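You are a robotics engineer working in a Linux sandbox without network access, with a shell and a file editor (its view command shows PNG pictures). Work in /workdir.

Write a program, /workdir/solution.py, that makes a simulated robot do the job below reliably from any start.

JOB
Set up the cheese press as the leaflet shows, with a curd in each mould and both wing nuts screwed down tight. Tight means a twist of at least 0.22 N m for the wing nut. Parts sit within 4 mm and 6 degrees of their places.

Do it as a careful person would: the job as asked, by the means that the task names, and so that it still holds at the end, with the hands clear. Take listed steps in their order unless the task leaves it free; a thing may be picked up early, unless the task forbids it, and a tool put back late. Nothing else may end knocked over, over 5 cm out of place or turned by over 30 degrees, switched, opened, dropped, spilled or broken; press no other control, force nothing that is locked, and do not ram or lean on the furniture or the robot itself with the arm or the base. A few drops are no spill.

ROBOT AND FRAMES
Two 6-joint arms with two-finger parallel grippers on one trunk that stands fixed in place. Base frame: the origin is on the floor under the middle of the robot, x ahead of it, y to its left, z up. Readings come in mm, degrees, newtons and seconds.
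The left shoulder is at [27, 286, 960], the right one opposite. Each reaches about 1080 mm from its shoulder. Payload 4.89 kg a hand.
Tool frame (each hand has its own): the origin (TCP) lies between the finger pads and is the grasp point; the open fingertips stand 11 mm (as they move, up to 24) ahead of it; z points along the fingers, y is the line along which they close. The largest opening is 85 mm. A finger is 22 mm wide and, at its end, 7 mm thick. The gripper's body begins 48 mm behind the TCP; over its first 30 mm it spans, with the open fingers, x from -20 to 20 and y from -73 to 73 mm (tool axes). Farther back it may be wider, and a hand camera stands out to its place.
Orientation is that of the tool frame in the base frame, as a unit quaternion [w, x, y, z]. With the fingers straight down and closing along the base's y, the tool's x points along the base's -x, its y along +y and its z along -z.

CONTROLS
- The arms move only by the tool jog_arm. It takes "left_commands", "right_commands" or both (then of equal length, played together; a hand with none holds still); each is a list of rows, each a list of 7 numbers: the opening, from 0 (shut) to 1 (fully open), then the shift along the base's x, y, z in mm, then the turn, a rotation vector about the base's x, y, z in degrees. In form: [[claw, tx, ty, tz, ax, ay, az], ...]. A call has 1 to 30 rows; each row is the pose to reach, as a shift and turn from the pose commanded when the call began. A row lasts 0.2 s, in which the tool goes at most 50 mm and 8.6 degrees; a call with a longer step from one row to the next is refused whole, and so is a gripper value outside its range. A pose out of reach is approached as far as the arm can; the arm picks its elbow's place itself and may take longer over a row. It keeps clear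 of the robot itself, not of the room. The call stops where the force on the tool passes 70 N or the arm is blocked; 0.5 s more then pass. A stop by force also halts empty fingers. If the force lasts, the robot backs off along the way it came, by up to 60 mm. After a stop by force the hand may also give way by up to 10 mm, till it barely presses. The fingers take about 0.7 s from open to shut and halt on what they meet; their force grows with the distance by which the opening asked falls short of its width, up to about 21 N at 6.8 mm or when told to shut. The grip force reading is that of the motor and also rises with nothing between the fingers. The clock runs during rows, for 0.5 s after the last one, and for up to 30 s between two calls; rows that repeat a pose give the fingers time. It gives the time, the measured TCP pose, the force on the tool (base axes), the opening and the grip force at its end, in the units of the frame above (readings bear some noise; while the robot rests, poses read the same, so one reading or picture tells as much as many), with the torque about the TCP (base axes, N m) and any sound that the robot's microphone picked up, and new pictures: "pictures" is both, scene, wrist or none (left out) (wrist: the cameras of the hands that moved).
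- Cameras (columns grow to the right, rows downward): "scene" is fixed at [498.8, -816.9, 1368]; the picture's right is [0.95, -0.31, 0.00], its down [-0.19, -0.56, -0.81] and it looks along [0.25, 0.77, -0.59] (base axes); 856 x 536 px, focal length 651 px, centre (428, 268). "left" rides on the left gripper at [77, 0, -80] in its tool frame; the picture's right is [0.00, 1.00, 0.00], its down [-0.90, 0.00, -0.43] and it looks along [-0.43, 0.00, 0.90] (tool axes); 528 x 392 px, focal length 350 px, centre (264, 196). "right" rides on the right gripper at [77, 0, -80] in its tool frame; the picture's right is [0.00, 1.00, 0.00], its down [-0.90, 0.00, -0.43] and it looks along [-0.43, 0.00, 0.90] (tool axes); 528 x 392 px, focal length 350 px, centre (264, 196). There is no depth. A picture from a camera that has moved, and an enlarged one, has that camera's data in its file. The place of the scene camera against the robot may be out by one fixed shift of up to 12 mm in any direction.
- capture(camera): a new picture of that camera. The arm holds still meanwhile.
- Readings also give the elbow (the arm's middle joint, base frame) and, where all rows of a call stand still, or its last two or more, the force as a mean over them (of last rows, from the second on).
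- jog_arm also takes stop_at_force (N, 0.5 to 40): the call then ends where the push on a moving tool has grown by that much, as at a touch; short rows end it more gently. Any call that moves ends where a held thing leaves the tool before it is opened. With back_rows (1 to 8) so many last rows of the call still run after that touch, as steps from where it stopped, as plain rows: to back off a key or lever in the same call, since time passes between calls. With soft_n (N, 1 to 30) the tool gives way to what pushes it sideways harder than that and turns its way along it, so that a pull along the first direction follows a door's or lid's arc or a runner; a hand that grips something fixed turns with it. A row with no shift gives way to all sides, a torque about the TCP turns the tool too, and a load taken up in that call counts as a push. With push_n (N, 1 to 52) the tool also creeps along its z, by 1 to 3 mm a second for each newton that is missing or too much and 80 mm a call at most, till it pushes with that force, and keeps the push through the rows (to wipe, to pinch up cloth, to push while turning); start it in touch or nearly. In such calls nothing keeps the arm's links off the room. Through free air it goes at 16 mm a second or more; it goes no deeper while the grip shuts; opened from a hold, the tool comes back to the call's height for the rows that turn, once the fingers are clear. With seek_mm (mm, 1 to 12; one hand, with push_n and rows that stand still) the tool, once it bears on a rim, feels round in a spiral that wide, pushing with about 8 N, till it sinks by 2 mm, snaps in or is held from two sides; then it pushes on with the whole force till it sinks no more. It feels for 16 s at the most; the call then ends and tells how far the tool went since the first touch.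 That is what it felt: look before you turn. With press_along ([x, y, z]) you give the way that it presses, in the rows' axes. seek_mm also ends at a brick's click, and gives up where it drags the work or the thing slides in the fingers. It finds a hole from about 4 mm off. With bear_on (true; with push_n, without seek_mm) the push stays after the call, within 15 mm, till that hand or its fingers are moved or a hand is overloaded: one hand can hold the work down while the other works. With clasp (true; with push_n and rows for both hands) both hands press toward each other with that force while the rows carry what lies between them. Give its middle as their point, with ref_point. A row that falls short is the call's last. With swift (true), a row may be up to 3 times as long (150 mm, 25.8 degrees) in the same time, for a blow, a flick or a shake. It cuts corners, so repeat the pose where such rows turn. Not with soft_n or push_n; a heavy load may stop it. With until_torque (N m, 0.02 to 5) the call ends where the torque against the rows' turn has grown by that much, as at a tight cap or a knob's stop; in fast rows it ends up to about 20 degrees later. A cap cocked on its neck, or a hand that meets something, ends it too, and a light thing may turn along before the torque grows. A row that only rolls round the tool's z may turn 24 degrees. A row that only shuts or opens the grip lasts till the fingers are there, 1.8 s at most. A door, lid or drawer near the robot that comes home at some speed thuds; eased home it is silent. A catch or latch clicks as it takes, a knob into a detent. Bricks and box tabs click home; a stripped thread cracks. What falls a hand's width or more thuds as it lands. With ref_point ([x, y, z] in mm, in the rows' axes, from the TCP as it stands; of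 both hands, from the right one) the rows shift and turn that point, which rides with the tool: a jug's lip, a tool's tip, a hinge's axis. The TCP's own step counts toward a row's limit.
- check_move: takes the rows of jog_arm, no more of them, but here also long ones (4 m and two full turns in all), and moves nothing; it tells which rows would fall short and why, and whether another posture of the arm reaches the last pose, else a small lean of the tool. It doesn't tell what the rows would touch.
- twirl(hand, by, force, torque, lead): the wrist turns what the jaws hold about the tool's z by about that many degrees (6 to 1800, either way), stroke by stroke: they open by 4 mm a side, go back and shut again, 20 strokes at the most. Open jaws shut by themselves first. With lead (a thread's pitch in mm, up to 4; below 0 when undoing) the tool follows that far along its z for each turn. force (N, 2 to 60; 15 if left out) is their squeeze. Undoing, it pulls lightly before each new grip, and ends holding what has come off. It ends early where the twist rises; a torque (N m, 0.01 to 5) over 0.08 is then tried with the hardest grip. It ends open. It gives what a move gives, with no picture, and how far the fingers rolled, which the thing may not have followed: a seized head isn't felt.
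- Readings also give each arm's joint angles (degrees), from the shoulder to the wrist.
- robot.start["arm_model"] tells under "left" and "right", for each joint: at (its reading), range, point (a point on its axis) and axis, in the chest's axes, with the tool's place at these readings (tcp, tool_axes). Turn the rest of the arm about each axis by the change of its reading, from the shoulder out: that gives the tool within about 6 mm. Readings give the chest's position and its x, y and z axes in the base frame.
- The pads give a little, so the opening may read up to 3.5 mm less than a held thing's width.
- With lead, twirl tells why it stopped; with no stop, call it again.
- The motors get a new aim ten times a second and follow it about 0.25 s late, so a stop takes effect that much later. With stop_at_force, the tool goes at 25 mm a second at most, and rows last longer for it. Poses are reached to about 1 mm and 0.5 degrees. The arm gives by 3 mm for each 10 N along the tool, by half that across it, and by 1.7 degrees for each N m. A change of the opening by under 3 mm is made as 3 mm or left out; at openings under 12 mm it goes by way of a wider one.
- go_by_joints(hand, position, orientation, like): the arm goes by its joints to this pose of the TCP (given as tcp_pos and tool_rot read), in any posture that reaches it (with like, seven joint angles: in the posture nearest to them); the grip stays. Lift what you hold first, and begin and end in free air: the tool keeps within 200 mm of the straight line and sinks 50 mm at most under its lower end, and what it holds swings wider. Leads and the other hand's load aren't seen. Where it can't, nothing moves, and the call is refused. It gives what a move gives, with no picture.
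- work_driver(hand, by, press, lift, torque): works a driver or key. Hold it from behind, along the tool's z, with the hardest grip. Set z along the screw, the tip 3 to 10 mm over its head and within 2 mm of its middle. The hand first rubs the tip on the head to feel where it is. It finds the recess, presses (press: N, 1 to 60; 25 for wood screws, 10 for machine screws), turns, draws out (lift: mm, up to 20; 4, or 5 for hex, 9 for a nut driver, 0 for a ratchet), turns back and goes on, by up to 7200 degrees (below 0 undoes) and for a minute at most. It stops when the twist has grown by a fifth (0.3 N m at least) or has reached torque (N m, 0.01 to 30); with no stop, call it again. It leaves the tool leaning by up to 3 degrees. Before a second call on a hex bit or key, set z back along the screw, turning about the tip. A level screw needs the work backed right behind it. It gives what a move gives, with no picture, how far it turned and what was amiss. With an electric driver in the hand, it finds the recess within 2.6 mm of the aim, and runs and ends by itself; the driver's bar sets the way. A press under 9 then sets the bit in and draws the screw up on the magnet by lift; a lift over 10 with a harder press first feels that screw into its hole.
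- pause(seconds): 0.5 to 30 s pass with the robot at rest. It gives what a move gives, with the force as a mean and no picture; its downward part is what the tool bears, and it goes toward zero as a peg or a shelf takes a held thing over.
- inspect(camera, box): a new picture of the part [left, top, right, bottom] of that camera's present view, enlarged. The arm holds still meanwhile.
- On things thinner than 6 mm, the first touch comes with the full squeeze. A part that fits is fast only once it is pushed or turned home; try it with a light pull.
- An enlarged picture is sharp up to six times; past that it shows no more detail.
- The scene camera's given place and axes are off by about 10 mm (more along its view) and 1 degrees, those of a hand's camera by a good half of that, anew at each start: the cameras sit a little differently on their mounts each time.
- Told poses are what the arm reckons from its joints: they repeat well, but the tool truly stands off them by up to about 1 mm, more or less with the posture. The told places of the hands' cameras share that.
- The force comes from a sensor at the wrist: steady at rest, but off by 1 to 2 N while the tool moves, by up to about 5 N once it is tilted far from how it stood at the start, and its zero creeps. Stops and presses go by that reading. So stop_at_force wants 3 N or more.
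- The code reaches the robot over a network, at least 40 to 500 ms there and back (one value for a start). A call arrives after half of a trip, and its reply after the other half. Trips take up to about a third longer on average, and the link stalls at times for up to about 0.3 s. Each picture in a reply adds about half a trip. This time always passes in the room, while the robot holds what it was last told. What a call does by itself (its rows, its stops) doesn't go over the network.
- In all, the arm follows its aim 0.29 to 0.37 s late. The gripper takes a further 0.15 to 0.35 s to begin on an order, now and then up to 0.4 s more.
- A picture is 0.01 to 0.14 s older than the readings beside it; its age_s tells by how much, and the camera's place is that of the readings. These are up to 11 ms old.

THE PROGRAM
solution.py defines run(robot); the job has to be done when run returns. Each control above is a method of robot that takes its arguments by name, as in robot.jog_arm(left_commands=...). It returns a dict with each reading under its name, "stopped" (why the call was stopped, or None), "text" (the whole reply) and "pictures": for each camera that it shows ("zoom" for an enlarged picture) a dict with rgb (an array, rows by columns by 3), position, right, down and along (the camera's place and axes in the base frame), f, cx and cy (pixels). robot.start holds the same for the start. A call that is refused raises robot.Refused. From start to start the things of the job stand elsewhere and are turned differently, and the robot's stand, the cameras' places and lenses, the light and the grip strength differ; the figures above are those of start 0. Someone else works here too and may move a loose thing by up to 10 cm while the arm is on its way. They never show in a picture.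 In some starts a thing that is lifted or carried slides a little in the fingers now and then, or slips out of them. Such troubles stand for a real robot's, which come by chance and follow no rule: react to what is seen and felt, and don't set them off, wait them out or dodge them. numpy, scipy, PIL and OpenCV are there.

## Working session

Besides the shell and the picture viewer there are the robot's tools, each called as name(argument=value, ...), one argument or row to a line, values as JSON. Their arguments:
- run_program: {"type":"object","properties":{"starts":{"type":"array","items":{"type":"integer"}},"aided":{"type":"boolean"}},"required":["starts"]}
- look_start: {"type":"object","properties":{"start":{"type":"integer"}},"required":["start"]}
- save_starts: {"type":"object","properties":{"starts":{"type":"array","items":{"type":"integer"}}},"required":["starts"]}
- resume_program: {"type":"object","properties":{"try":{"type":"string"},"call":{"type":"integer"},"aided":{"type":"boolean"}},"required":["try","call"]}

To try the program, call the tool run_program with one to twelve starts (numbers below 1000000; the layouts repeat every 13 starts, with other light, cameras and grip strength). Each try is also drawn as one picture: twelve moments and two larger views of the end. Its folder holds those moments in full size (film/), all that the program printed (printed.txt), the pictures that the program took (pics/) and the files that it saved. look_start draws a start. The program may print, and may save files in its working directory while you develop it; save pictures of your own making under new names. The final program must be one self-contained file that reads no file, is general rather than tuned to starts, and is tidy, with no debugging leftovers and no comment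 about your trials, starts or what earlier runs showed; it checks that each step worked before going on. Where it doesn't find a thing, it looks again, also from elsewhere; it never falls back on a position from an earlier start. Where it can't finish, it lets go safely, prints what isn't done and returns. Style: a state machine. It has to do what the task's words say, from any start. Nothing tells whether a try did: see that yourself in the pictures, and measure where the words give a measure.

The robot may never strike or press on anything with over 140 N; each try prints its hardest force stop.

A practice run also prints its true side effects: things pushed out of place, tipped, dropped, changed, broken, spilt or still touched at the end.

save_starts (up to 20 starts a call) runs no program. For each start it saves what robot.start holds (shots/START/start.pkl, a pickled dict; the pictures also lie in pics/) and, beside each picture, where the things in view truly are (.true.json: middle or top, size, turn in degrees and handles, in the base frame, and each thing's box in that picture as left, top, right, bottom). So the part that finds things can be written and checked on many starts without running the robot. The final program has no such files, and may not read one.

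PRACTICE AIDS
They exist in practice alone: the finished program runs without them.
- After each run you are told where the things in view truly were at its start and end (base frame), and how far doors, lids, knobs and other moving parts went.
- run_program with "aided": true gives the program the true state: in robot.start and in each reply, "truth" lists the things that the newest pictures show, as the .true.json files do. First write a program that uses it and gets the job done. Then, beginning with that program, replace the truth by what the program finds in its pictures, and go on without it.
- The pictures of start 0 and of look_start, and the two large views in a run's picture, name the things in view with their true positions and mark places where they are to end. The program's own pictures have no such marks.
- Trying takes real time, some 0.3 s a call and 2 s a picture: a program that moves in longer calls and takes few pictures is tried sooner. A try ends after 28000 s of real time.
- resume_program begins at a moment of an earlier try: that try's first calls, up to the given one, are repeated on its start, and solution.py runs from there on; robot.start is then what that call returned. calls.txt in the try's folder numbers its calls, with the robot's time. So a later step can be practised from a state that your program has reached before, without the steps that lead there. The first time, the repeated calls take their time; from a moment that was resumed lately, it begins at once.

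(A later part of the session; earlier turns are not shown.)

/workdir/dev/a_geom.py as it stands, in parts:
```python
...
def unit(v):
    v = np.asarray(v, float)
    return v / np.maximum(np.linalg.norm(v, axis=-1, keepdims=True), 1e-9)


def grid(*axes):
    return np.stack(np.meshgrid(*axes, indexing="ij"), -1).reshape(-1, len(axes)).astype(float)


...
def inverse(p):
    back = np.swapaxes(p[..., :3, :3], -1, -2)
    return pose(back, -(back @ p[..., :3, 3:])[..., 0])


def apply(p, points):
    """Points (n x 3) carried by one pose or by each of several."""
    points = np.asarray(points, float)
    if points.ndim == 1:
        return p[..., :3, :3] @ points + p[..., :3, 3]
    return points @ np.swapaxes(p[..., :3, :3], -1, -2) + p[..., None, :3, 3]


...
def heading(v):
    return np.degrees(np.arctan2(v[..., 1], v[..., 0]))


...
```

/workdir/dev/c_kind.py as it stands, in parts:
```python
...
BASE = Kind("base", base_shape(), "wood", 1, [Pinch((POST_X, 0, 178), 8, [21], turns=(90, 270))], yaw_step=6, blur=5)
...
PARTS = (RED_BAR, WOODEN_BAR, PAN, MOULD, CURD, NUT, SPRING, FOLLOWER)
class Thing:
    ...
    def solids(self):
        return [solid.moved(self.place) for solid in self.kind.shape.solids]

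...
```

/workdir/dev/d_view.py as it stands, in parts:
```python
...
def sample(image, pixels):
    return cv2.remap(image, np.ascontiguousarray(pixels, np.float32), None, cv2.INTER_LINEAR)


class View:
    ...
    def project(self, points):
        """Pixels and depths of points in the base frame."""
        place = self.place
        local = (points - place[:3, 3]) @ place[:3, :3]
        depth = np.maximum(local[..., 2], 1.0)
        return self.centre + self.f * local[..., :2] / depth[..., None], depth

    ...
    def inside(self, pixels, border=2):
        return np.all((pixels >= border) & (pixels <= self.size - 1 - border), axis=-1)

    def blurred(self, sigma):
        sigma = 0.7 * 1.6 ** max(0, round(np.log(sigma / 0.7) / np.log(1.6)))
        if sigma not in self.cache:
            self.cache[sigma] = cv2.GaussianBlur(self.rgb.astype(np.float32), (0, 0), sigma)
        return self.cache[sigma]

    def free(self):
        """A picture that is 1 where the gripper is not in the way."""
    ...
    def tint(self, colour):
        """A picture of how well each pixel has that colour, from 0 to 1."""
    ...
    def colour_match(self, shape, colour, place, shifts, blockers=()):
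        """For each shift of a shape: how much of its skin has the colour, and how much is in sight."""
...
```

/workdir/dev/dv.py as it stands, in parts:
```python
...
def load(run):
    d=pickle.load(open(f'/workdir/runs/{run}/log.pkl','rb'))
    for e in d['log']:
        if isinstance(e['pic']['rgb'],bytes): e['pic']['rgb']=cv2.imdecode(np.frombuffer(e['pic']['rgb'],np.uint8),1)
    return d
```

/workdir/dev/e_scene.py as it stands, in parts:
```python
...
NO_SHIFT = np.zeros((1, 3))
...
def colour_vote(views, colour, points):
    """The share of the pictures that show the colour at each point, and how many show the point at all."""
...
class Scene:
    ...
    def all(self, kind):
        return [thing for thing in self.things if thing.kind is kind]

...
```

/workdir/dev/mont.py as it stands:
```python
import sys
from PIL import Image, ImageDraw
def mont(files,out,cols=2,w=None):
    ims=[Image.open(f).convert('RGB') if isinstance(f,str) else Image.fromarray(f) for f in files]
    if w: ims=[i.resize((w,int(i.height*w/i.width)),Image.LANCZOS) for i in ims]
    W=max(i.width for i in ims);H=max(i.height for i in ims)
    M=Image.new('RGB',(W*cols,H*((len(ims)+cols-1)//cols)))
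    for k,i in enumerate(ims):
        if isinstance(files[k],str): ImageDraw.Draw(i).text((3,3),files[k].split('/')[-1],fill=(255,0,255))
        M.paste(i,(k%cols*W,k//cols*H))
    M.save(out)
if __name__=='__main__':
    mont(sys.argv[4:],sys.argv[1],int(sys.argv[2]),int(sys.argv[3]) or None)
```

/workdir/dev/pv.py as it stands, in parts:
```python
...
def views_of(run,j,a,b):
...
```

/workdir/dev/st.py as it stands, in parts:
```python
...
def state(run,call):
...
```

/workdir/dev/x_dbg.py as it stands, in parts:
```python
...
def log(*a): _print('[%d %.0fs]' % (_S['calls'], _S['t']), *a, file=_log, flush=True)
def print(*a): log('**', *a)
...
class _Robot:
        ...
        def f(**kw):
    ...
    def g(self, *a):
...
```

```bash
cd /workdir/dev; cat x_dbg.py; cat pv.py st.py ed.py ng.py; nproc; ls ../runs | tail -15
```

```text
# ---- development only
import pickle, time, traceback, os
np.set_printoptions(precision=1, suppress=True, linewidth=200)
_log = open('log.txt', 'w'); _print = print; _S = dict(n=0, calls=0, t=0, truth=[], job=None)
def log(*a): _print('[%d %.0fs]' % (_S['calls'], _S['t']), *a, file=_log, flush=True)
def print(*a): log('**', *a)
def _draw(view, shape, place, tag, blockers=()):
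    im = view.rgb.copy()
    for u in view.outline(shape, place, blockers)[1]: cv2.circle(im, tuple(np.round(u * 16).astype(int)), 16, (255, 0, 255), -1, cv2.LINE_AA, 4)
    _S['n'] += 1; os.makedirs('ov', exist_ok=True); cv2.putText(im, '%d %s' % (_S['n'], tag), (4, 14), 0, .5, (0, 255, 0))
    cv2.imwrite('ov/%03d.jpg' % _S['n'], im[..., ::-1]); return _S['n']
_KN = {'base': 'press base', 'pan': 'pan', 'mould': 'mould', 'curd': 'curd', 'follower': 'follower', 'wooden bar': 'wooden', 'spring': 'spring', 'red bar': 'red', 'wing nut': 'nut', 'leaflet': 'leaflet'}
def _err(thing):
    T = [t for t in _S['truth'] if _KN.get(thing.kind.name, '?') in t['name']]
    if not T: return ''
    t = min(T, key=lambda t: np.linalg.norm(t['centre'] - thing.middle)); return 'ERR %s tilt %s' % (thing.middle - t['centre'], t['tilt'])
class _Robot:
    def __init__(s, r): s.r = r; s.start = r.start; s.Refused = r.Refused
    def __getattr__(s, k):
        def f(**kw):
            out = getattr(s.r, k)(**kw); _S['calls'] += 1; _S['t'] = out.get('t', _S['t'])
            if out.get('truth'): _S['truth'] = out['truth']
            _S['ff'] = {h: out.get(h + '_finger_force') for h in ('left', 'right')}
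            if _S['calls'] > OPT.get('stop', 1e9): raise KeyError('stop')
            if OPT.get('watch') and k == 'jog_arm':
                T = s.r.capture(camera='scene').get('truth', [])
                h = 'left' if 'left_commands' in kw else 'right'
                log('   watch', out[h + '_tcp_pos'], [(t['name'][-8:], np.array(t['centre']), t.get('turn')) for t in T if OPT['watch'] in t['name']])
                if OPT.get('rows'): log(np.array(kw[h + '_commands']))
            extra = [l[:160] for l in out['text'].split('\n') if ('sound' in l or 'heard' in l or 'microphone' in l)]
            if (out.get('stopped') and 'as much as was asked' not in out['stopped']) or extra:
                h = 'left' if 'left_commands' in kw else 'right'
                log('   stop:', str(out['stopped'])[:90], out.get(h + '_ft_force'), 'w', out.get(h + '_width'), extra or '')
            return out
        return f
_refit = Scene.refit
def refit(self, thing, views, slack=None, spread=12.0):
    out = _refit(self, thing, views, slack, spread); kind = thing.kind
    n = _draw(views[-1], kind.shape, out.place, '%s %.2f' % (kind.name, out.score), self.solids([thing]))
    log('   fit#%d' % n, kind.name, '%.2f/%.2f' % (out.score, out.support), 'moved', out.middle - thing.middle, '%.1f' % kind.turned(thing.place, out.place), 'tilt %.1f' % tilt(out.place), 'z %.1f' % (out.place[2, 3] - self.table - 12), _err(out))
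    return out
Scene.refit = refit
_fih = fit_in_hand
def fit_in_hand(kind, view, held, width):
    best, slid = _fih(kind, view, held, width); a, b = _S['fits'][-2:]
    n = _draw(view, kind.shape, best.place, 'held %.2f' % best.support)
    d = lambda f: '%.2f %s %s' % (f.support, apply(inverse(view.tool) @ f.place, kind.middle) - apply(held, kind.middle), turn_vector((inverse(view.tool) @ f.place)[:3, :3] @ held[:3, :3].T))
    log('   held#%d' % n, kind.name, d(a), 'SLID' if best is b else '|', d(b), _err(Thing(kind, best.place)))
    return best, slid
_fit = fit
def fit(shape, guess, views, slack=FREE, reaches=(3.0, 2.0, 1.2, 0.8), blockers=(), axes=np.eye(3)):
    out = _fit(shape, guess, views, slack, reaches, blockers, axes); _S['fits'] = _S.get('fits', [])[-1:] + [out]
    if shape is POST.shape: log('   post#%d' % _draw(views[0], shape, out.place, 'post', blockers), '%.2f' % out.support, out.count, out.place[:3, 3] - guess[:3, 3], out.spread[:2])
    return out
_search = Scene.search
def search(self, kind, views, wanted, margin, thorough=False):
    t0 = time.process_time(); out = _search(self, kind, views, wanted, margin, thorough)
    log('   search', kind.name, wanted, 'T' * thorough, '%.0fs' % (time.process_time() - t0), [('%.2f' % t.score, t.middle.round().tolist(), round(float(tilt(t.place)))) for t in out])
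    return out
Scene.search = search
_roll = Arm.roll
def roll(self, angle, rate, sink=0.0, **o):
    b = self.tool; out = _roll(self, angle, rate, sink, **o)
    if self.asked < 30: log('   roll %.0f did %.1f' % (angle, wrap(heading(b[:3, 0]) - heading(self.tool[:3, 0]) - angle) + angle), 'z %.1f' % self.tool[2, 3], 'T %.2f %.2f %.2f' % tuple(self.torque), self.force, 'w', self.width)
    return out
Arm.roll = roll
_sf = Arm.set_fingers
def set_fingers(self, o):
    _sf(self, o)
    if not (_S['job'] and _S['job'].strokes): log('   fingers %.0f' % o, self.width, 'N', _S['ff'][self.side], 'Tz %.2f' % self.torque[2], self.force)
Arm.set_fingers = set_fingers
_feel = Arm.feel
def feel(self, goal, force, slow=5.0):
    out = _feel(self, goal, force, slow); log('   feel left', None if out is None else round(out, 1), self.force); return out
Arm.feel = feel
def _state(name):
    f = getattr(Job, name)
    def g(self, *a):
        if self.troubles + self.losses + self.reviews + self.drags > OPT.get('bad', 5) and name != 'finish': log('GIVE UP'); return self.finish
        if name == 'hold_base' and OPT.get('noscrew'): return self.finish
        if name == 'choose':
            r, S = self.robot, [x.robot for x in self.arms]
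            self.robot = None
            for x in self.arms: x.robot = None
            self.views = []
            class P(pickle.Pickler):
                def persistent_id(s, o):
                    if isinstance(o, Kind): return [k for k, v in globals().items() if v is o][0]
                def reducer_override(s, o):
                    if type(o).__name__ in ('Job', 'Arm', 'Scene', 'Thing', 'Seat', 'Camera', 'Kinematics', 'Grasp'): return (dict, ({'__cls': type(o).__name__},), None, None, iter(o.__dict__.items()))
                    return NotImplemented
            os.makedirs('st', exist_ok=True); P(open('st/%d.pkl' % (_S['calls']), 'wb')).dump(self)
            self.robot = r
            for x in self.arms: x.robot = r
        else: log(name.upper(), self.thing.kind.name if self.thing else '', self.thing.middle if self.thing else '')
        return f(self, *a)
    setattr(Job, name, g)
for _n in ('survey', 'review', 'look_nearby', 'drag', 'choose', 'locate', 'take', 'carry', 'stand_up', 'set_aside', 'check_set_down', 'fit_in', 'check_fitted', 'hold_base', 'choose_nut', 'reach_nut', 'recover', 'finish'): _state(_n)
_pp = pressing_pose
def pressing_pose(*a):
    t0 = time.time(); t = _pp(*a); log('   pressing', None if t is None else (t[:3, 3], t[:3, 2], t[:3, 0]), '%.1f s' % (time.time() - t0)); return t
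_pg = Job.plan_grasp
def plan_grasp(self):
    g = _pg(self); g and log('   grasp', g.arm.side, 'lean %.0f cost %.1f' % (lean_of(g.tool), g.cost), g.tool[:3, 3], '%.1f %.1f' % (g.width, g.opening), g.family[0], 'release lean %.0f' % lean_of(g.release), g.release[:3, 3]); return g
Job.plan_grasp = plan_grasp
_carry = Job.carry
def carry(self):
    if OPT.get('hold'):
        for k in range(OPT['hold']):
            self.arm.note(self.robot.pause(seconds=10)); log('   hold', self.arm.width, _S['ff']); self.look_at_held()
    return _carry(self)
Job.carry = carry
def run(robot):
    t0 = time.time(); r = _Robot(robot)
    try:
        if RESUME:
            class U(pickle.Unpickler):
                def persistent_load(s, k): return globals()[k]
                def find_class(s, m, n): return (lambda *a: None) if n == 'getattr' else super().find_class(m, n)
            done = {}
            def back(o):
                if isinstance(o, (list, tuple)): return type(o)(back(x) for x in o)
                if isinstance(o, dict) and '__cls' in o:
                    if id(o) not in done:
                        done[id(o)] = x = object.__new__(globals()[o['__cls']]); x.__dict__.update({k: back(v) for k, v in o.items() if k != '__cls'})
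                    return done[id(o)]
                return o
            job = back(U(open('/workdir/runs/%s/st/%d.pkl' % RESUME, 'rb')).load()); job.robot = r; _S['calls'] = RESUME[1]
            for a in job.arms: a.robot = r
            job.survey = job.choose
            job.failed = getattr(job, 'failed', []); job.steps = 0; job.losses = getattr(job, 'losses', 0); job.drags = getattr(job, 'drags', 0); job.strokes = getattr(job, 'strokes', 0); job.holder = None
            for st in job.seats: st.snug = getattr(st, 'snug', False)
            for new, old in zip(seats_in_order(), job.seats if len(job.seats) == 13 else []): old.most_lean, old.free_fall = new.most_lean, new.free_fall
            if len(job.seats) == 2:
                for old in job.seats: old.most_lean, old.free_fall = 22, 4
        else:
            job = Job(r)
            if OPT.get('only'): job.seats = job.seats[-2:]
        _S['job'] = job
        job.run()
        _print('placed', sum(bool(s.thing) for s in job.seats), 'tight', sum(s.tight for s in job.seats), 'troubles', job.troubles, 'reviews', job.reviews, 'losses', job.losses, 'drags', job.drags, 'failed', len(job.failed), 'handlings', job.handlings, 'real %.0f' % (time.time() - t0))
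    except Exception:
        log(traceback.format_exc()); _print(traceback.format_exc()[-300:])
exec(open('/workdir/dev/st.py').read())
import json,glob,os
from PIL import Image
def views_of(run,j,a,b):
    out=[]
    for f in sorted(glob.glob('/workdir/runs/%s/pics/*.json'%run)):
        n,name=os.path.basename(f)[:-5].split('_')
        if not a<=int(n)<=b or name=='scene' or 'true' in f: continue
        d=json.load(open(f)); d['rgb']=np.array(Image.open(f[:-4]+'png').convert('RGB'))
        arm=j.arms[0] if name=='left' else j.arms[1] if name=='right' else None
        if arm is None: arm=j.arms[int(d['position'][1]<0)] if 'camera' not in d else j.arms[d['camera']=='right']
        out.append(View(d,arm.camera,85))
    return out
def first_state(run): return state(run,min(int(f[:-4]) for f in os.listdir('/workdir/runs/%s/st'%run)))
import sys,time,pickle
exec(''.join(open('/workdir/dev/'+f).read() for f in('a_geom.py','b_shape.py','c_kind.py','d_view.py','e_scene.py','f_plan.py','g_arm.py','h_job.py')))
np.set_printoptions(precision=1, suppress=True, linewidth=200)
def state(run,call):
    class U(pickle.Unpickler):
        def persistent_load(s, k): return globals()[k]
    done = {}
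    def back(o):
        if isinstance(o, (list, tuple)): return type(o)(back(x) for x in o)
        if isinstance(o, dict) and '__cls' in o:
            if id(o) not in done:
                done[id(o)] = x = object.__new__(globals()[o['__cls']]); x.__dict__.update({k: back(v) for k, v in o.items() if k != '__cls'})
            return done[id(o)]
        return o
    return back(U(open('/workdir/runs/%s/st/%d.pkl' % (run,call), 'rb')).load())
def show(j):
    b=j.scene.board.place; print('board',b[:3,3],heading(b[:3,0]))
    for t in j.scene.things: print('  %-11s'%t.kind.name,t.middle,'on board',apply(inverse(b),t.middle),'z axis',(100*t.place[:3,2]).round(),'x',(100*t.place[:3,0]).round(),'P' if t in j.placed() else '')
def sub(f, old, new):
    s=open('/workdir/dev/'+f).read()
    assert s.count(old)==1,(f,s.count(old),old[:60])
    open('/workdir/dev/'+f,'w').write(s.replace(old,new))
import sys,re,glob
for f in sorted(sum((glob.glob('/workdir/runs/%s_start*/log.txt'%a) for a in sys.argv[1:]),[])):
    L=open(f).read().split('\n'); cur=None; out=[]
    for i,l in enumerate(L):
        if ' TAKE ' in l: cur='nut' in l
        if cur and '   grasp ' in l:
            m=re.search(r'\[(\d+) .*lean (\d+) cost ([\d.]+) \[.*?\] ([\d.]+) ([\d.]+) (.*) release lean (\d+)',l)
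            res=None
            for k in L[i+1:i+14]:
                if 'fingers 0 ' in k: res=k.split('fingers 0 ')[1].split()[0]; break
                if '**' in k or 'TAKE' in k: res='-'; break
            if m[6]!='0': out.append('%s:f%s l%s c%s r%s->%s'%(m[1],m[6][:1],m[2],m[3],m[7],res))
    print(f.split('/')[3],' | '.join(out))
2
023_start7
023_start8
023_start9
024_start14
024_start15
024_start16
024_start17
024_start18
024_start19
024_start20
024_start21
024_start22
024_start23
024_start24
024_start25
```

View /workdir/start0/pics/000_scene.png

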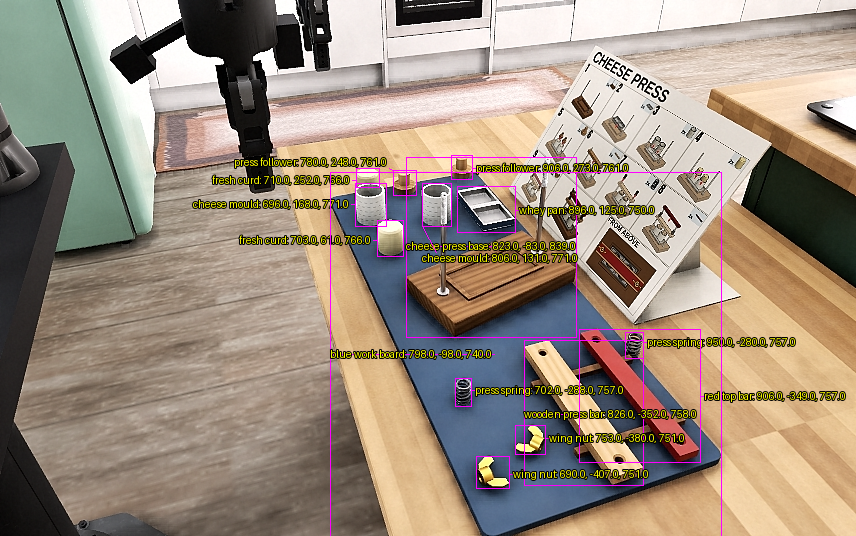

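```bash
cd /workdir/runs/024_start21; grep -E 'search|\*\*' log.txt | head -30; ls pics | head -50; ls st
```

```text
[34 52s]    search base 1  6s [('0.66', [820.0, -1.0, 838.0], 0)]
[34 52s]    search red bar 1  1s [('0.76', [892.0, -272.0, 757.0], 0)]
[34 52s]    search wooden bar 1  5s []
[34 52s]    search pan 1  5s [('0.73', [899.0, 202.0, 749.0], 0)]
[34 52s]    search mould 2  4s [('0.81', [670.0, 128.0, 770.0], 0), ('0.74', [651.0, 40.0, 771.0], 0)]
[34 52s]    search curd 2  7s [('0.72', [655.0, 215.0, 766.0], 0), ('0.70', [784.0, 131.0, 766.0], 0)]
[34 52s]    search wing nut 2  3s [('0.64', [670.0, -272.0, 752.0], 90), ('0.61', [684.0, -348.0, 752.0], 89)]
[34 52s]    search spring 2  3s [('0.66', [762.0, -292.0, 756.0], 0), ('0.51', [965.0, -324.0, 738.0], 88)]
[34 52s]    search follower 2  3s [('0.79', [911.0, 318.0, 760.0], 0), ('0.78', [732.0, 341.0, 760.0], 0)]
[34 52s]    search wooden bar 1 T 9s []
[59 122s]    search base 1  8s [('0.73', [820.0, -1.0, 838.0], 0)]
[59 122s]    search red bar 1  1s [('0.74', [892.0, -272.0, 756.0], 0)]
[59 122s]    search wooden bar 1  3s []
[59 122s]    search pan 1  4s [('0.67', [899.0, 202.0, 749.0], 0)]
[59 122s]    search mould 2  3s [('0.81', [670.0, 129.0, 771.0], 0), ('0.77', [651.0, 40.0, 771.0], 0)]
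[59 122s]    search curd 2  5s [('0.71', [655.0, 215.0, 766.0], 0), ('0.67', [784.0, 131.0, 766.0], 0)]
[59 122s]    search wing nut 2  2s [('0.62', [670.0, -272.0, 751.0], 90), ('0.55', [684.0, -347.0, 751.0], 89)]
[59 122s]    search spring 2  3s [('0.66', [762.0, -292.0, 757.0], 0), ('0.49', [965.0, -324.0, 739.0], 89)]
[59 122s]    search follower 2  2s [('0.79', [732.0, 341.0, 760.0], 0), ('0.76', [911.0, 318.0, 760.0], 0)]
[59 122s]    search wooden bar 1 T 6s []
[84 192s]    search base 1  9s [('0.72', [820.0, -1.0, 838.0], 0)]
[84 192s]    search red bar 1  1s [('0.76', [892.0, -272.0, 756.0], 0)]
[84 192s]    search wooden bar 1  3s []
[84 192s]    search pan 1  5s [('0.70', [899.0, 202.0, 749.0], 0)]
[84 192s]    search mould 2  3s [('0.78', [670.0, 128.0, 770.0], 0), ('0.76', [650.0, 40.0, 770.0], 0)]
[84 192s]    search curd 2  5s [('0.74', [784.0, 131.0, 766.0], 0), ('0.65', [654.0, 215.0, 765.0], 0)]
[84 192s]    search wing nut 2  3s [('0.62', [670.0, -272.0, 751.0], 90), ('0.60', [684.0, -348.0, 751.0], 88)]
[84 192s]    search spring 2  2s [('0.65', [762.0, -292.0, 756.0], 0), ('0.49', [965.0, -324.0, 739.0], 88)]
[84 192s]    search follower 2  2s [('0.78', [732.0, 341.0, 760.0], 0), ('0.75', [911.0, 318.0, 760.0], 0)]
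[84 192s]    search wooden bar 1 T 7s []
000_left.json
000_left.png
000_right.json
000_right.png
000_scene.json
000_scene.png
002_left.json
002_left.png
004_left.json
004_left.png
008_right.json
008_right.png
010_right.json
010_right.png
013_right.json
013_right.png
015_right.json
015_right.png
018_right.json
018_right.png
020_right.json
020_right.png
023_right.json
023_right.png
025_right.json
025_right.png
029_left.json
029_left.png
032_left.json
032_left.png
034_left.json
034_left.png
037_left.json
037_left.png
039_left.json
039_left.png
042_left.json
042_left.png
045_left.json
045_left.png
047_left.json
047_left.png
050_left.json
050_left.png
052_left.json
052_left.png
055_left.json
055_left.png
057_left.json
057_left.png
105.pkl
116.pkl
133.pkl
150.pkl
167.pkl
183.pkl
200.pkl
217.pkl
235.pkl
260.pkl
285.pkl
310.pkl
34.pkl
346.pkl
387.pkl
419.pkl
59.pkl
84.pkl
```

```bash
cd /workdir/runs/024_start21; python3 ../../dev/mont.py /tmp/m.png 3 1500 pics/008_right.png pics/010_right.png pics/013_right.png pics/015_right.png pics/023_right.png pics/025_right.png
cat > /tmp/a.py <<'E'
exec(open('/workdir/dev/pv.py').read())
run='024_start21'; j=state(run,34); V=views_of(run,j,1,34)
print([a.camera.gain for a in j.arms])
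np.set_printoptions(precision=2)
p=np.array([[812,-272+d,765.] for d in (-60,-30,0,30,60)])
for v in V:
    px=v.project(p)[0]
    if v.inside(px).all():
        c=sample(v.blurred(0.7),px[None])[0]; g=c*v.camera.gain+8
        print(c.mean(0), np.log(g[:,0]/g[:,1]).mean(), np.log(g[:,1]/g[:,2]).mean(), sample(v.tint('wood'),px[None]))
E
OMP_NUM_THREADS=1 python3 /tmp/a.py
```

```text
[array([1., 1., 1.]), array([1., 1., 1.])]
[254.32 252.39 185.11] -0.01476514086182239 0.311829246949001 [[0. 0. 0. 0. 0.]]
[254.16 230.94 164.15] 0.07106071035568284 0.3405612567128296 [[0.32 0.84 1.   0.88 0.01]]
[253.98 243.94 175.4 ] 0.01725814958495908 0.3301273711223377 [[0.   0.   0.38 0.04 0.  ]]
[254.14 239.19 169.55] 0.03687019697083099 0.3436849983940866 [[0.   0.31 0.77 0.1  0.  ]]
[253.92 248.5  176.84] -0.0009960079673603385 0.34066830303144796 [[0. 0. 0. 0. 0.]]
[253.97 238.88 166.96] 0.037630133908391615 0.3571097496370026 [[0.   0.3  0.84 0.21 0.  ]]
[254.27 247.5  174.65] 0.00426552981210602 0.34879508570031287 [[0.   0.   0.12 0.   0.  ]]
```

View /tmp/m.png

```text
read_image /tmp/m.png failed: ret.returncode=1, ret.stderr=b'convert: the picture is 4500x2226 pixels; each side may be at most 4096\n'
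```

```bash
cd /workdir/runs/024_start21; python3 ../../dev/mont.py /tmp/m.png 3 480 pics/008_right.png pics/010_right.png pics/013_right.png pics/015_right.png pics/023_right.png pics/025_right.png
```

```text
(no output)
```

View /tmp/m.png

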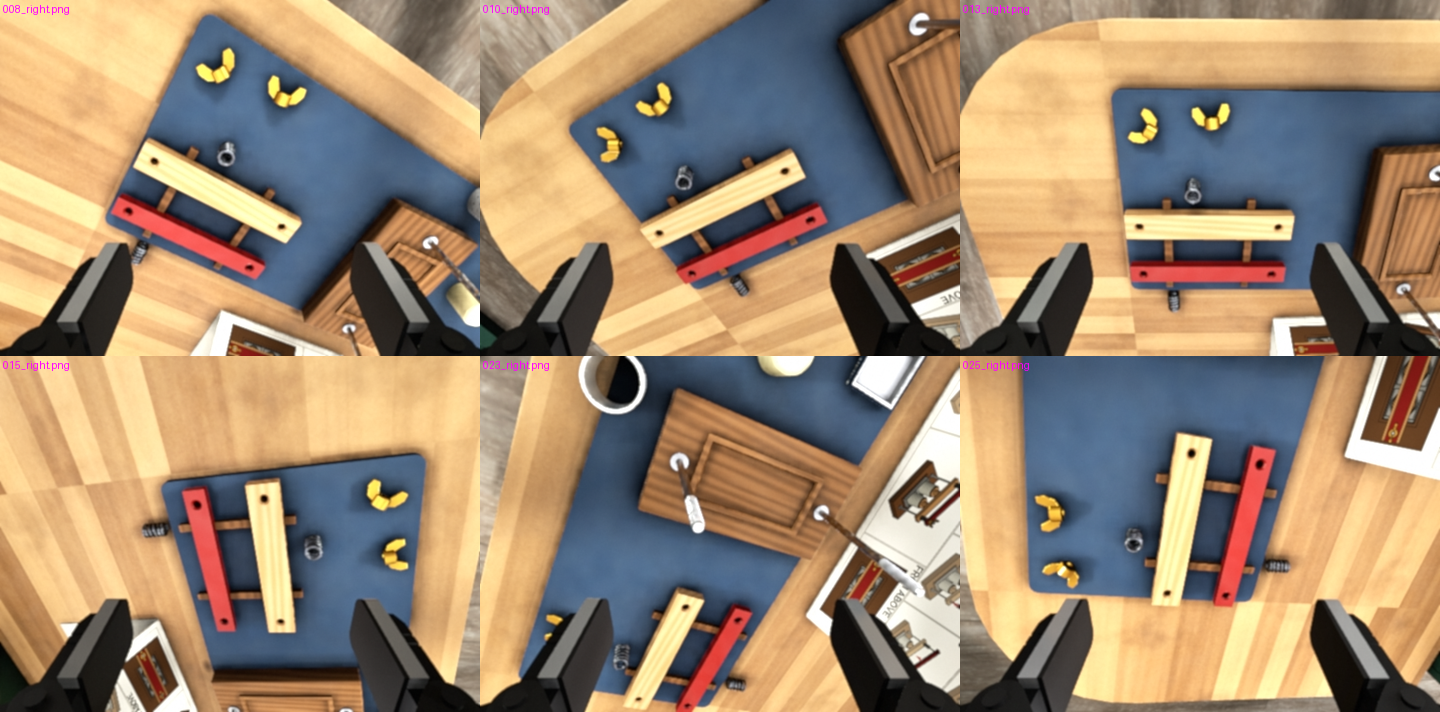

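```bash
cd /workdir; cat > /tmp/b.py <<'E'
exec(open('/workdir/dev/pv.py').read())
np.set_printoptions(precision=2)
runs=sorted(os.path.basename(r) for r in glob.glob('/workdir/runs/02[34]_start*'))
D={}
for run in runs:
    try:
        n=min(int(f[:-4]) for f in os.listdir('/workdir/runs/%s/st'%run)); j=state(run,n)
    except Exception as e: print(run,e); continue
    V=views_of(run,j,1,n)
    if not V: continue
    line=[]
    for kind in (BASE,)+PARTS:
        fr=[]
        for t in j.scene.things:
            if t.kind is not kind: continue
            a=np.zeros(2); cols=[]
            for v in V:
                a+=v.colour_match(kind.shape,kind.colour,t.place,NO_SHIFT,j.scene.solids([t]))[:,0]
                eye=apply(inverse(t.place),v.eye); s=kind.shape
                P=apply(t.place,s.skin[np.sum(s.skin_facing*unit(eye-s.skin),1)>0.25]); px=v.project(P)[0]
                if len(px):
                    ok=sample(v.free(),px[None])[0]>0.9
                    if ok.any(): cols.append(np.c_[sample(v.blurred(.7),px[None])[0][ok],np.tile(v.camera.gain,(ok.sum(),1))])
            fr.append(a[0]/a[1]); D.setdefault(kind.name,[]).append((run,np.vstack(cols)))
        line.append('%s %.2f'%(kind.name[:4],min(fr)) if fr else kind.name[:4]+' ----')
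    print(run[4:],' '.join(line),j.arms[0].camera.gain,j.arms[1].camera.gain)
pickle.dump(D,open('/tmp/cols.pkl','wb'))
E
OMP_NUM_THREADS=1 python3 /tmp/b.py
```

```text
start11 base 0.99 red  1.00 wood 1.00 pan 1.00 moul 1.00 curd 0.77 wing 0.86 spri 0.98 foll 1.00 [1.01 1.02 0.97] [0.98 1.02 1.  ]
start3 base 1.00 red  1.00 wood 0.93 pan 1.00 moul 0.98 curd 0.81 wing 0.91 spri 0.73 foll 0.98 [0.97 0.99 1.03] [0.96 0.98 1.06]
start4 base 0.99 red  1.00 wood 0.96 pan 0.98 moul 1.00 curd 0.86 wing 0.95 spri 0.65 foll 0.95 [1.01 1.02 0.97] [1.01 1.02 0.97]
start5 base 0.99 red  1.00 wood 1.00 pan 1.00 moul 0.97 curd 0.93 wing 0.86 spri 0.99 foll 0.99 [1.02 1.01 0.97] [1. 1. 1.]
start6 base 0.98 red  1.00 wood 0.96 pan 0.89 moul 1.00 curd 0.92 wing 0.90 spri 0.97 foll 0.99 [1.   1.01 1.  ] [0.99 1.   1.01]
start7 base 0.99 red  1.00 wood 1.00 pan 1.00 moul 0.87 curd 0.94 wing 0.94 spri 0.94 foll 1.00 [1.01 1.   0.99] [0.99 1.01 1.  ]
start8 base 0.99 red  1.00 wood 1.00 pan 1.00 moul 0.97 curd 0.95 wing 0.99 spri 0.63 foll 1.00 [1.01 1.   1.  ] [0.97 0.99 1.04]
start9 base 0.98 red  1.00 wood 1.00 pan 1.00 moul 0.97 curd 0.82 wing 1.00 spri 0.64 foll 1.00 [0.99 1.01 0.99] [1.03 1.   0.97]
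start14 base 0.98 red  1.00 wood 0.65 pan 1.00 moul 0.97 curd 0.85 wing 0.90 spri 0.90 foll 1.00 [1.03 1.03 0.94] [1.01 1.02 0.97]
start15 base 0.99 red  1.00 wood 1.00 pan 0.98 moul 1.00 curd 0.94 wing 0.88 spri 0.96 foll 1.00 [1.02 1.01 0.97] [1.02 1.02 0.96]
start16 base 1.00 red  1.00 wood 1.00 pan 1.00 moul 0.98 curd 0.80 wing 0.94 spri 0.76 foll 0.99 [0.95 1.01 1.03] [0.95 1.01 1.04]
start17 base 0.99 red  1.00 wood 1.00 pan 0.99 moul 1.00 curd 0.86 wing 0.95 spri 0.59 foll 1.00 [1.08 1.   0.92] [0.96 1.03 1.01]
start18 base 0.99 red  1.00 wood 0.99 pan 1.00 moul 0.98 curd 0.91 wing 0.83 spri 0.92 foll 0.91 [1.01 1.01 0.98] [1.02 1.01 0.97]
start19 base 0.99 red  1.00 wood 1.00 pan 0.75 moul 0.99 curd 0.88 wing 0.93 spri 0.98 foll 0.99 [0.98 1.01 1.01] [0.97 1.01 1.02]
start20 base 0.98 red  1.00 wood 1.00 pan 1.00 moul 0.85 curd 0.93 wing 0.97 spri 0.95 foll 1.00 [1.01 1.   0.99] [0.97 1.   1.02]
start21 base 0.99 red  1.00 wood ---- pan 1.00 moul 0.98 curd 0.89 wing 0.97 spri 0.65 foll 1.00 [1. 1. 1.] [0.99 1.01 1.  ]
start22 base 0.98 red  1.00 wood 0.93 pan 1.00 moul 0.94 curd 0.85 wing 0.98 spri 0.54 foll 0.89 [0.94 1.01 1.05] [0.96 1.01 1.04]
start23 base 0.99 red  1.00 wood 1.00 pan 0.99 moul 0.99 curd 0.93 wing 0.95 spri 0.93 foll 1.00 [1.04 1.01 0.95] [0.97 1.02 1.01]
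start24 base 0.98 red  1.00 wood 1.00 pan 1.00 moul 1.00 curd 0.76 wing 0.85 spri 0.98 foll 1.00 [0.98 1.02 0.99] [0.97 1.02 1.01]
start25 base 0.98 red  1.00 wood 1.00 pan 1.00 moul 1.00 curd 0.90 wing 0.88 spri 0.99 foll 1.00 [1.04 1.01 0.95] [1.04 1.02 0.95]
```

```bash
cd /workdir; cat > /tmp/c.py <<'E'
import pickle,numpy as np
np.set_printoptions(precision=2,suppress=True,linewidth=200)
D=pickle.load(open('/tmp/cols.pkl','rb'))
for k,L in D.items():
    rows=[]
    for run,c in L:
        g=c[:,:3]*c[:,3:]+8; v=np.c_[np.log(g[:,0]/g[:,1]),np.log(g[:,1]/g[:,2]),g.mean(1)]
        rows.append(np.r_[np.percentile(v,[15,85],axis=0).T.ravel(),np.mean(c[:,0]>250),np.mean(c[:,1]>250)])
    R=np.array(rows)
    print('%-10s rg lo %.2f..%.2f hi %.2f..%.2f | gb lo %.2f..%.2f hi %.2f..%.2f | br lo %.0f..%.0f hi %.0f..%.0f | clipR %.2f..%.2f clipG %.2f..%.2f'%((k,)+tuple(np.c_[R.min(0),R.max(0)].ravel())))
E
python3 /tmp/c.py
```

```text
base       rg lo 0.25..0.32 hi 0.32..0.38 | gb lo 0.36..0.40 hi 0.44..0.48 | br lo 87..130 hi 118..175 | clipR 0.00..0.01 clipG 0.00..0.01
red bar    rg lo 0.78..0.91 hi 0.96..1.12 | gb lo 0.05..0.08 hi 0.09..0.14 | br lo 95..125 hi 107..148 | clipR 0.00..0.06 clipG 0.00..0.00
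wooden bar rg lo 0.03..0.13 hi 0.13..0.18 | gb lo 0.25..0.31 hi 0.33..0.40 | br lo 164..210 hi 184..239 | clipR 0.00..0.66 clipG 0.00..0.09
pan        rg lo -0.04..0.00 hi -0.02..0.04 | gb lo -0.03..0.04 hi -0.01..0.08 | br lo 81..209 hi 156..263 | clipR 0.00..0.27 clipG 0.00..0.30
mould      rg lo -0.06..0.01 hi -0.01..0.04 | gb lo -0.02..0.07 hi 0.03..0.12 | br lo 94..226 hi 236..262 | clipR 0.00..0.47 clipG 0.00..0.45
curd       rg lo -0.02..0.05 hi 0.06..0.12 | gb lo 0.08..0.23 hi 0.31..0.45 | br lo 76..163 hi 205..259 | clipR 0.00..0.34 clipG 0.00..0.31
wing nut   rg lo -0.02..0.12 hi 0.19..0.38 | gb lo 0.57..0.80 hi 0.91..1.14 | br lo 80..168 hi 170..224 | clipR 0.00..0.58 clipG 0.00..0.24
spring     rg lo -0.06..0.08 hi -0.02..0.34 | gb lo -0.07..0.11 hi -0.02..0.40 | br lo 27..134 hi 92..162 | clipR 0.00..0.00 clipG 0.00..0.00
follower   rg lo 0.09..0.15 hi 0.27..0.36 | gb lo 0.23..0.34 hi 0.44..0.54 | br lo 96..143 hi 175..229 | clipR 0.00..0.26 clipG 0.00..0.03
```

```bash
cd /workdir/runs; grep -h -E 'fingers (39|40) ' 02[34]_start*/log.txt | awk '{print $5,$7}' | sort | tr '\n' ';'; echo; grep -h 'stop:' 02[34]_start*/log.txt | sed 's/.*stop: //' | cut -c1-70 | sed 's/[0-9.]\+/N/g' | sort | uniq -c | sort -rn | head; grep -h -i -E 'dent|broken' 02[234]_start*/*.txt | sort | uniq -c | head
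```

```text
39.6 0.1;39.7 0.0;39.9 0.0;39.9 0.0;39.9 0.0;39.9 0.1;40.0 0.0;40.0 0.0;40.0 0.0;40.0 0.1;40.0 0.1;40.0 0.1;40.7 5.4;40.8 4.3;41.1 3.9;41.1 4.2;41.1 4.3;41.1 6.4;41.1 6.6;41.1 6.9;41.2 3.2;41.2 3.5;41.2 3.7;41.2 4.3;41.2 4.5;41.2 4.8;41.2 4.9;41.2 5.0;41.2 5.4;41.2 5.7;41.3 3.9;41.3 4.1;41.3 4.9;41.3 6.4;41.3 6.7;41.3 6.8;41.3 7.0;41.3 7.9;41.3 8.8;41.6 4.7;41.7 4.0;41.8 3.7;41.8 3.9;
     15 stopped in row N (right hand): the torque grew by the amount asked; t
      7 stopped in row N (right hand): the torque grew by the amount asked; th
      5 stopped in row N (right hand): the held thing left the tool; the comma
      3 stopped in row N (right hand): the held thing left the tool; the comm
      3 stopped in row N (left hand): the held thing left the tool; the comman
      1 stopped in row N (left hand): the held thing left the tool; the comma
```

```bash
cd /workdir; cat > /tmp/d.py <<'E'
exec(open('/workdir/dev/pv.py').read())
np.set_printoptions(precision=1)
runs=sorted(os.path.basename(r) for r in glob.glob('/workdir/runs/024_start*'))
for run in runs:
    n=min(int(f[:-4]) for f in os.listdir('/workdir/runs/%s/st'%run)); j=state(run,n)
    V=views_of(run,j,1,n); b=j.scene.board.place
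    ys=np.arange(-155.,-330,-5); out=[]
    for xs in (np.arange(-350,-100,10.),np.arange(-100,100,10.),np.arange(100,350,10.)):
        v=colour_vote(V,'wood',apply(b,grid(xs,ys,[0])))[0].reshape(len(xs),len(ys)).mean(0)
        out.append((ys[np.argmax(v<0.5)],round(float(v[:8].mean()),2),round(float(v[-6:].mean()),2)))
    print(run,b[:2,3],'%.1f'%heading(b[:3,0]),out)
E
OMP_NUM_THREADS=1 python3 /tmp/d.py | sed 's/np.float64//g'
```

```text
024_start14 [ 894.7 -111.4] -90.0 [((-235.0), 0.98, 0.08), ((-230.0), 0.99, 0.02), ((-230.0), 0.99, 0.05)]
024_start15 [796.   45.1] -89.2 [((-230.0), 0.93, 0.0), ((-230.0), 0.99, 0.0), ((-235.0), 1.0, 0.0)]
024_start16 [845.4  40. ] -90.0 [((-230.0), 0.91, 0.11), ((-230.0), 0.99, 0.07), ((-235.0), 1.0, 0.1)]
024_start17 [845.2 -11.4] -89.9 [((-230.0), 0.93, 0.0), ((-230.0), 0.96, 0.0), ((-230.0), 0.99, 0.07)]
024_start18 [794.6  -9.4] -90.1 [((-230.0), 0.93, 0.0), ((-230.0), 0.91, 0.0), ((-230.0), 0.99, 0.0)]
024_start19 [844.5 -59.7] -90.1 [((-230.0), 0.83, 0.0), ((-230.0), 0.98, 0.03), ((-230.0), 0.99, 0.04)]
024_start20 [849.9 -11.5] -90.3 [((-290.0), 0.92, 0.22), ((-235.0), 0.98, 0.02), ((-245.0), 1.0, 0.21)]
024_start21 [792.9 -17.1] -90.3 [((-230.0), 0.93, 0.0), ((-230.0), 0.81, 0.0), ((-225.0), 0.99, 0.0)]
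024_start22 [794.4 -60.6] -90.0 [((-235.0), 0.84, 0.0), ((-230.0), 0.95, 0.0), ((-230.0), 1.0, 0.0)]
024_start23 [845.6  39.3] -90.1 [((-230.0), 0.99, 0.16), ((-270.0), 0.99, 0.13), ((-245.0), 1.0, 0.13)]
024_start24 [791.4 -67.8] -89.7 [((-225.0), 0.87, 0.0), ((-225.0), 0.99, 0.0), ((-225.0), 1.0, 0.0)]
024_start25 [847.6 -79.6] -88.5 [((-225.0), 0.9, 0.0), ((-230.0), 1.0, 0.03), ((-235.0), 1.0, 0.01)]
```

```bash
cd /workdir/runs/024_start15; grep -n -E ' pan' log.txt | cut -c1-220 | head -30; ls st | sort -n | head -5
```

```text
5:[34 60s]    search pan 1  6s [('0.59', [946.0, 322.0, 748.0], 11)]
26:[53 137s] LOCATE pan [945.8 322.5 748.4]
27:[57 146s]    fit#7 pan 0.65/0.69 moved [-0.   0.2  0.6] 2.5 tilt 10.9 z -0.3 ERR [-5.2  1.7 -0. ] tilt 9
28:[57 146s] TAKE pan [945.8 322.7 749. ]
30:[59 151s]    fit#8 pan 0.85/0.88 moved [ 4.3 -0.7 -0.7] 1.7 tilt 9.2 z -1.1 ERR [-0.9  1.  -0.7] tilt 9
31:[59 151s] LOCATE pan [950.1 322.  748.3]
32:[63 159s]    fit#9 pan 0.89/0.90 moved [-0.1 -0.4 -0.3] 0.3 tilt 9.2 z -1.3 ERR [-0.9  0.6 -1. ] tilt 9
33:[63 159s] TAKE pan [950.1 321.6 748. ]
35:[65 165s]    fit#10 pan 0.85/0.88 moved [-0.1  0.2  0.4] 0.2 tilt 9.2 z -1.0 ERR [-1.   0.9 -0.6] tilt 9
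36:[65 165s]    fit#11 pan 0.88/0.89 moved [-0.1  0.   0.1] 0.0 tilt 9.2 z -1.3 ERR [-1.   0.6 -0.9] tilt 9
39:[68 174s] CARRY pan [950.  321.6 748.1]
40:[69 174s]    held#12 pan 0.50 [ 0.2 -0.  -0.3] [-0.2  1.7 -0.1] SLID 0.74 [-2.6  0.1  3.5] [-0.2  2.  -0.3] ERR [-0.5 -3.2 -4.4] tilt 1
41:[71 185s] FIT_IN pan [949.5 318.8 768.6]
43:[73 185s]    held#14 pan 0.67 [ 0.1  0.1 -0.1] [-0.2  0.3 -0.2] | 0.63 [-7.4  0.1  8.1] [ 0.1 -6.6 -0.5] ERR [ 2.6  2.4 -4.7] tilt 4
46:[77 194s] CHECK_FITTED pan [757.6  35.7 777.5]
47:[78 194s]    fit#15 pan 0.56/0.58 moved [ 0.3 -0.4 -0. ] 0.1 tilt 0.1 z 28.0 ERR [ 2.8  1.3 -3.5] tilt 5
48:[82 202s]    fit#16 pan 0.86/0.88 moved [-2.9 -1.1  2.2] 4.9 tilt 4.9 z 30.3 ERR [-0.3  0.5 -1.3] tilt 5
62:[94 230s]    fit#23 pan 0.71/0.87 moved [ 1.1  0.9 -0. ] 0.0 tilt 0.0 z 28.1 ERR [ 0.6  0.9 -3.5] tilt 5
67:[100 238s]    fit#26 pan 0.69/0.79 moved [ 2.6 -2.7  0. ] 1.4 tilt 0.0 z 28.1 ERR [ 3.3 -1.5 -3.5] tilt 5
72:[106 246s]    fit#29 pan 0.72/0.88 moved [ 0.7 -0.8  0. ] 1.1 tilt 0.0 z 28.1 ERR [ 2.9 -1.5 -2.5] tilt 5
77:[112 253s]    fit#32 pan 0.60/0.86 moved [-0.1  0.4  0. ] 0.0 tilt 0.0 z 28.1 ERR [ 2.9 -1.1 -2.5] tilt 5
82:[118 260s]    fit#35 pan 0.70/0.85 moved [ 0.1 -0.2 -0. ] 0.2 tilt 0.0 z 28.1 ERR [ 3.  -1.1 -2.5] tilt 5
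87:[124 268s]    fit#38 pan 0.58/0.83 moved [0. 0. 0.] 0.0 tilt 0.0 z 28.1 ERR [ 3.  -1.4 -2.5] tilt 5
105:[141 308s]    fit#46 pan 0.78/0.90 moved [-0.5  3.7  0. ] 0.3 tilt 0.0 z 28.1 ERR [-0.8  0.4 -0.5] tilt 0
34.pkl
53.pkl
82.pkl
129.pkl
146.pkl
```

```bash
cd /workdir/runs/024_start15; python3 ../../dev/mont.py /tmp/m.png 2 640 ov/012.jpg ov/014.jpg ov/015.jpg ov/016.jpg; sed -n 33,48p log.txt | cut -c1-200; ls pics | sed -n '60,100p' | tr '\n' ' '
```

```text
[63 159s] TAKE pan [950.1 321.6 748. ]
[63 159s]    grasp left lean 4 cost 5.6 [949.3 322.9 772.3] 9.6 23.6 0 release lean 0 [757.5  35.7 801.9]
[65 165s]    fit#10 pan 0.85/0.88 moved [-0.1  0.2  0.4] 0.2 tilt 9.2 z -1.0 ERR [-1.   0.9 -0.6] tilt 9
[65 165s]    fit#11 pan 0.88/0.89 moved [-0.1  0.   0.1] 0.0 tilt 9.2 z -1.3 ERR [-1.   0.6 -0.9] tilt 9
[66 170s]    feel left None [1.3 1.2 0.6]
[67 172s]    fingers 0 10.3 N 25.7 Tz 0.01 [1.1 0.1 2.6]
[68 174s] CARRY pan [950.  321.6 748.1]
[69 174s]    held#12 pan 0.50 [ 0.2 -0.  -0.3] [-0.2  1.7 -0.1] SLID 0.74 [-2.6  0.1  3.5] [-0.2  2.  -0.3] ERR [-0.5 -3.2 -4.4] tilt 1
[71 185s] FIT_IN pan [949.5 318.8 768.6]
[72 185s]    fit#13 base 0.76/0.79 moved [ 0.1 -0.   0. ] 0.0 tilt 0.0 z 0.1 ERR [-0.4  0.7 -0.6] tilt 0
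[73 185s]    held#14 pan 0.67 [ 0.1  0.1 -0.1] [-0.2  0.3 -0.2] | 0.63 [-7.4  0.1  8.1] [ 0.1 -6.6 -0.5] ERR [ 2.6  2.4 -4.7] tilt 4
[75 190s]    feel left 3.4 [0.8 1.5 0.5]
[76 192s]    fingers 24 23.6 N 0.1 Tz 0.01 [0.8 1.2 0.2]
[77 194s] CHECK_FITTED pan [757.6  35.7 777.5]
[78 194s]    fit#15 pan 0.56/0.58 moved [ 0.3 -0.4 -0. ] 0.1 tilt 0.1 z 28.0 ERR [ 2.8  1.3 -3.5] tilt 5
[82 202s]    fit#16 pan 0.86/0.88 moved [-2.9 -1.1  2.2] 4.9 tilt 4.9 z 30.3 ERR [-0.3  0.5 -1.3] tilt 5
080_zoom.png 083_zoom.json 083_zoom.png 087_zoom.json 087_zoom.png 091_left.json 091_left.png 092_zoom.json 092_zoom.png 098_zoom.json 098_zoom.png 100_zoom.json 100_zoom.png 102_zoom.json 102_zoom.png 105_zoom.json 105_zoom.png 107_zoom.json 107_zoom.png 112_zoom.json 112_zoom.png 116_left.json 116_left.png 117_zoom.json 117_zoom.png 122_left.json 122_left.png 123_zoom.json 123_zoom.png 129_left.json 129_left.png 130_zoom.json 130_zoom.png 135_left.json 135_left.png 136_zoom.json 136_zoom.png 142_left.json 142_left.png 143_zoom.json 143_zoom.png 
```

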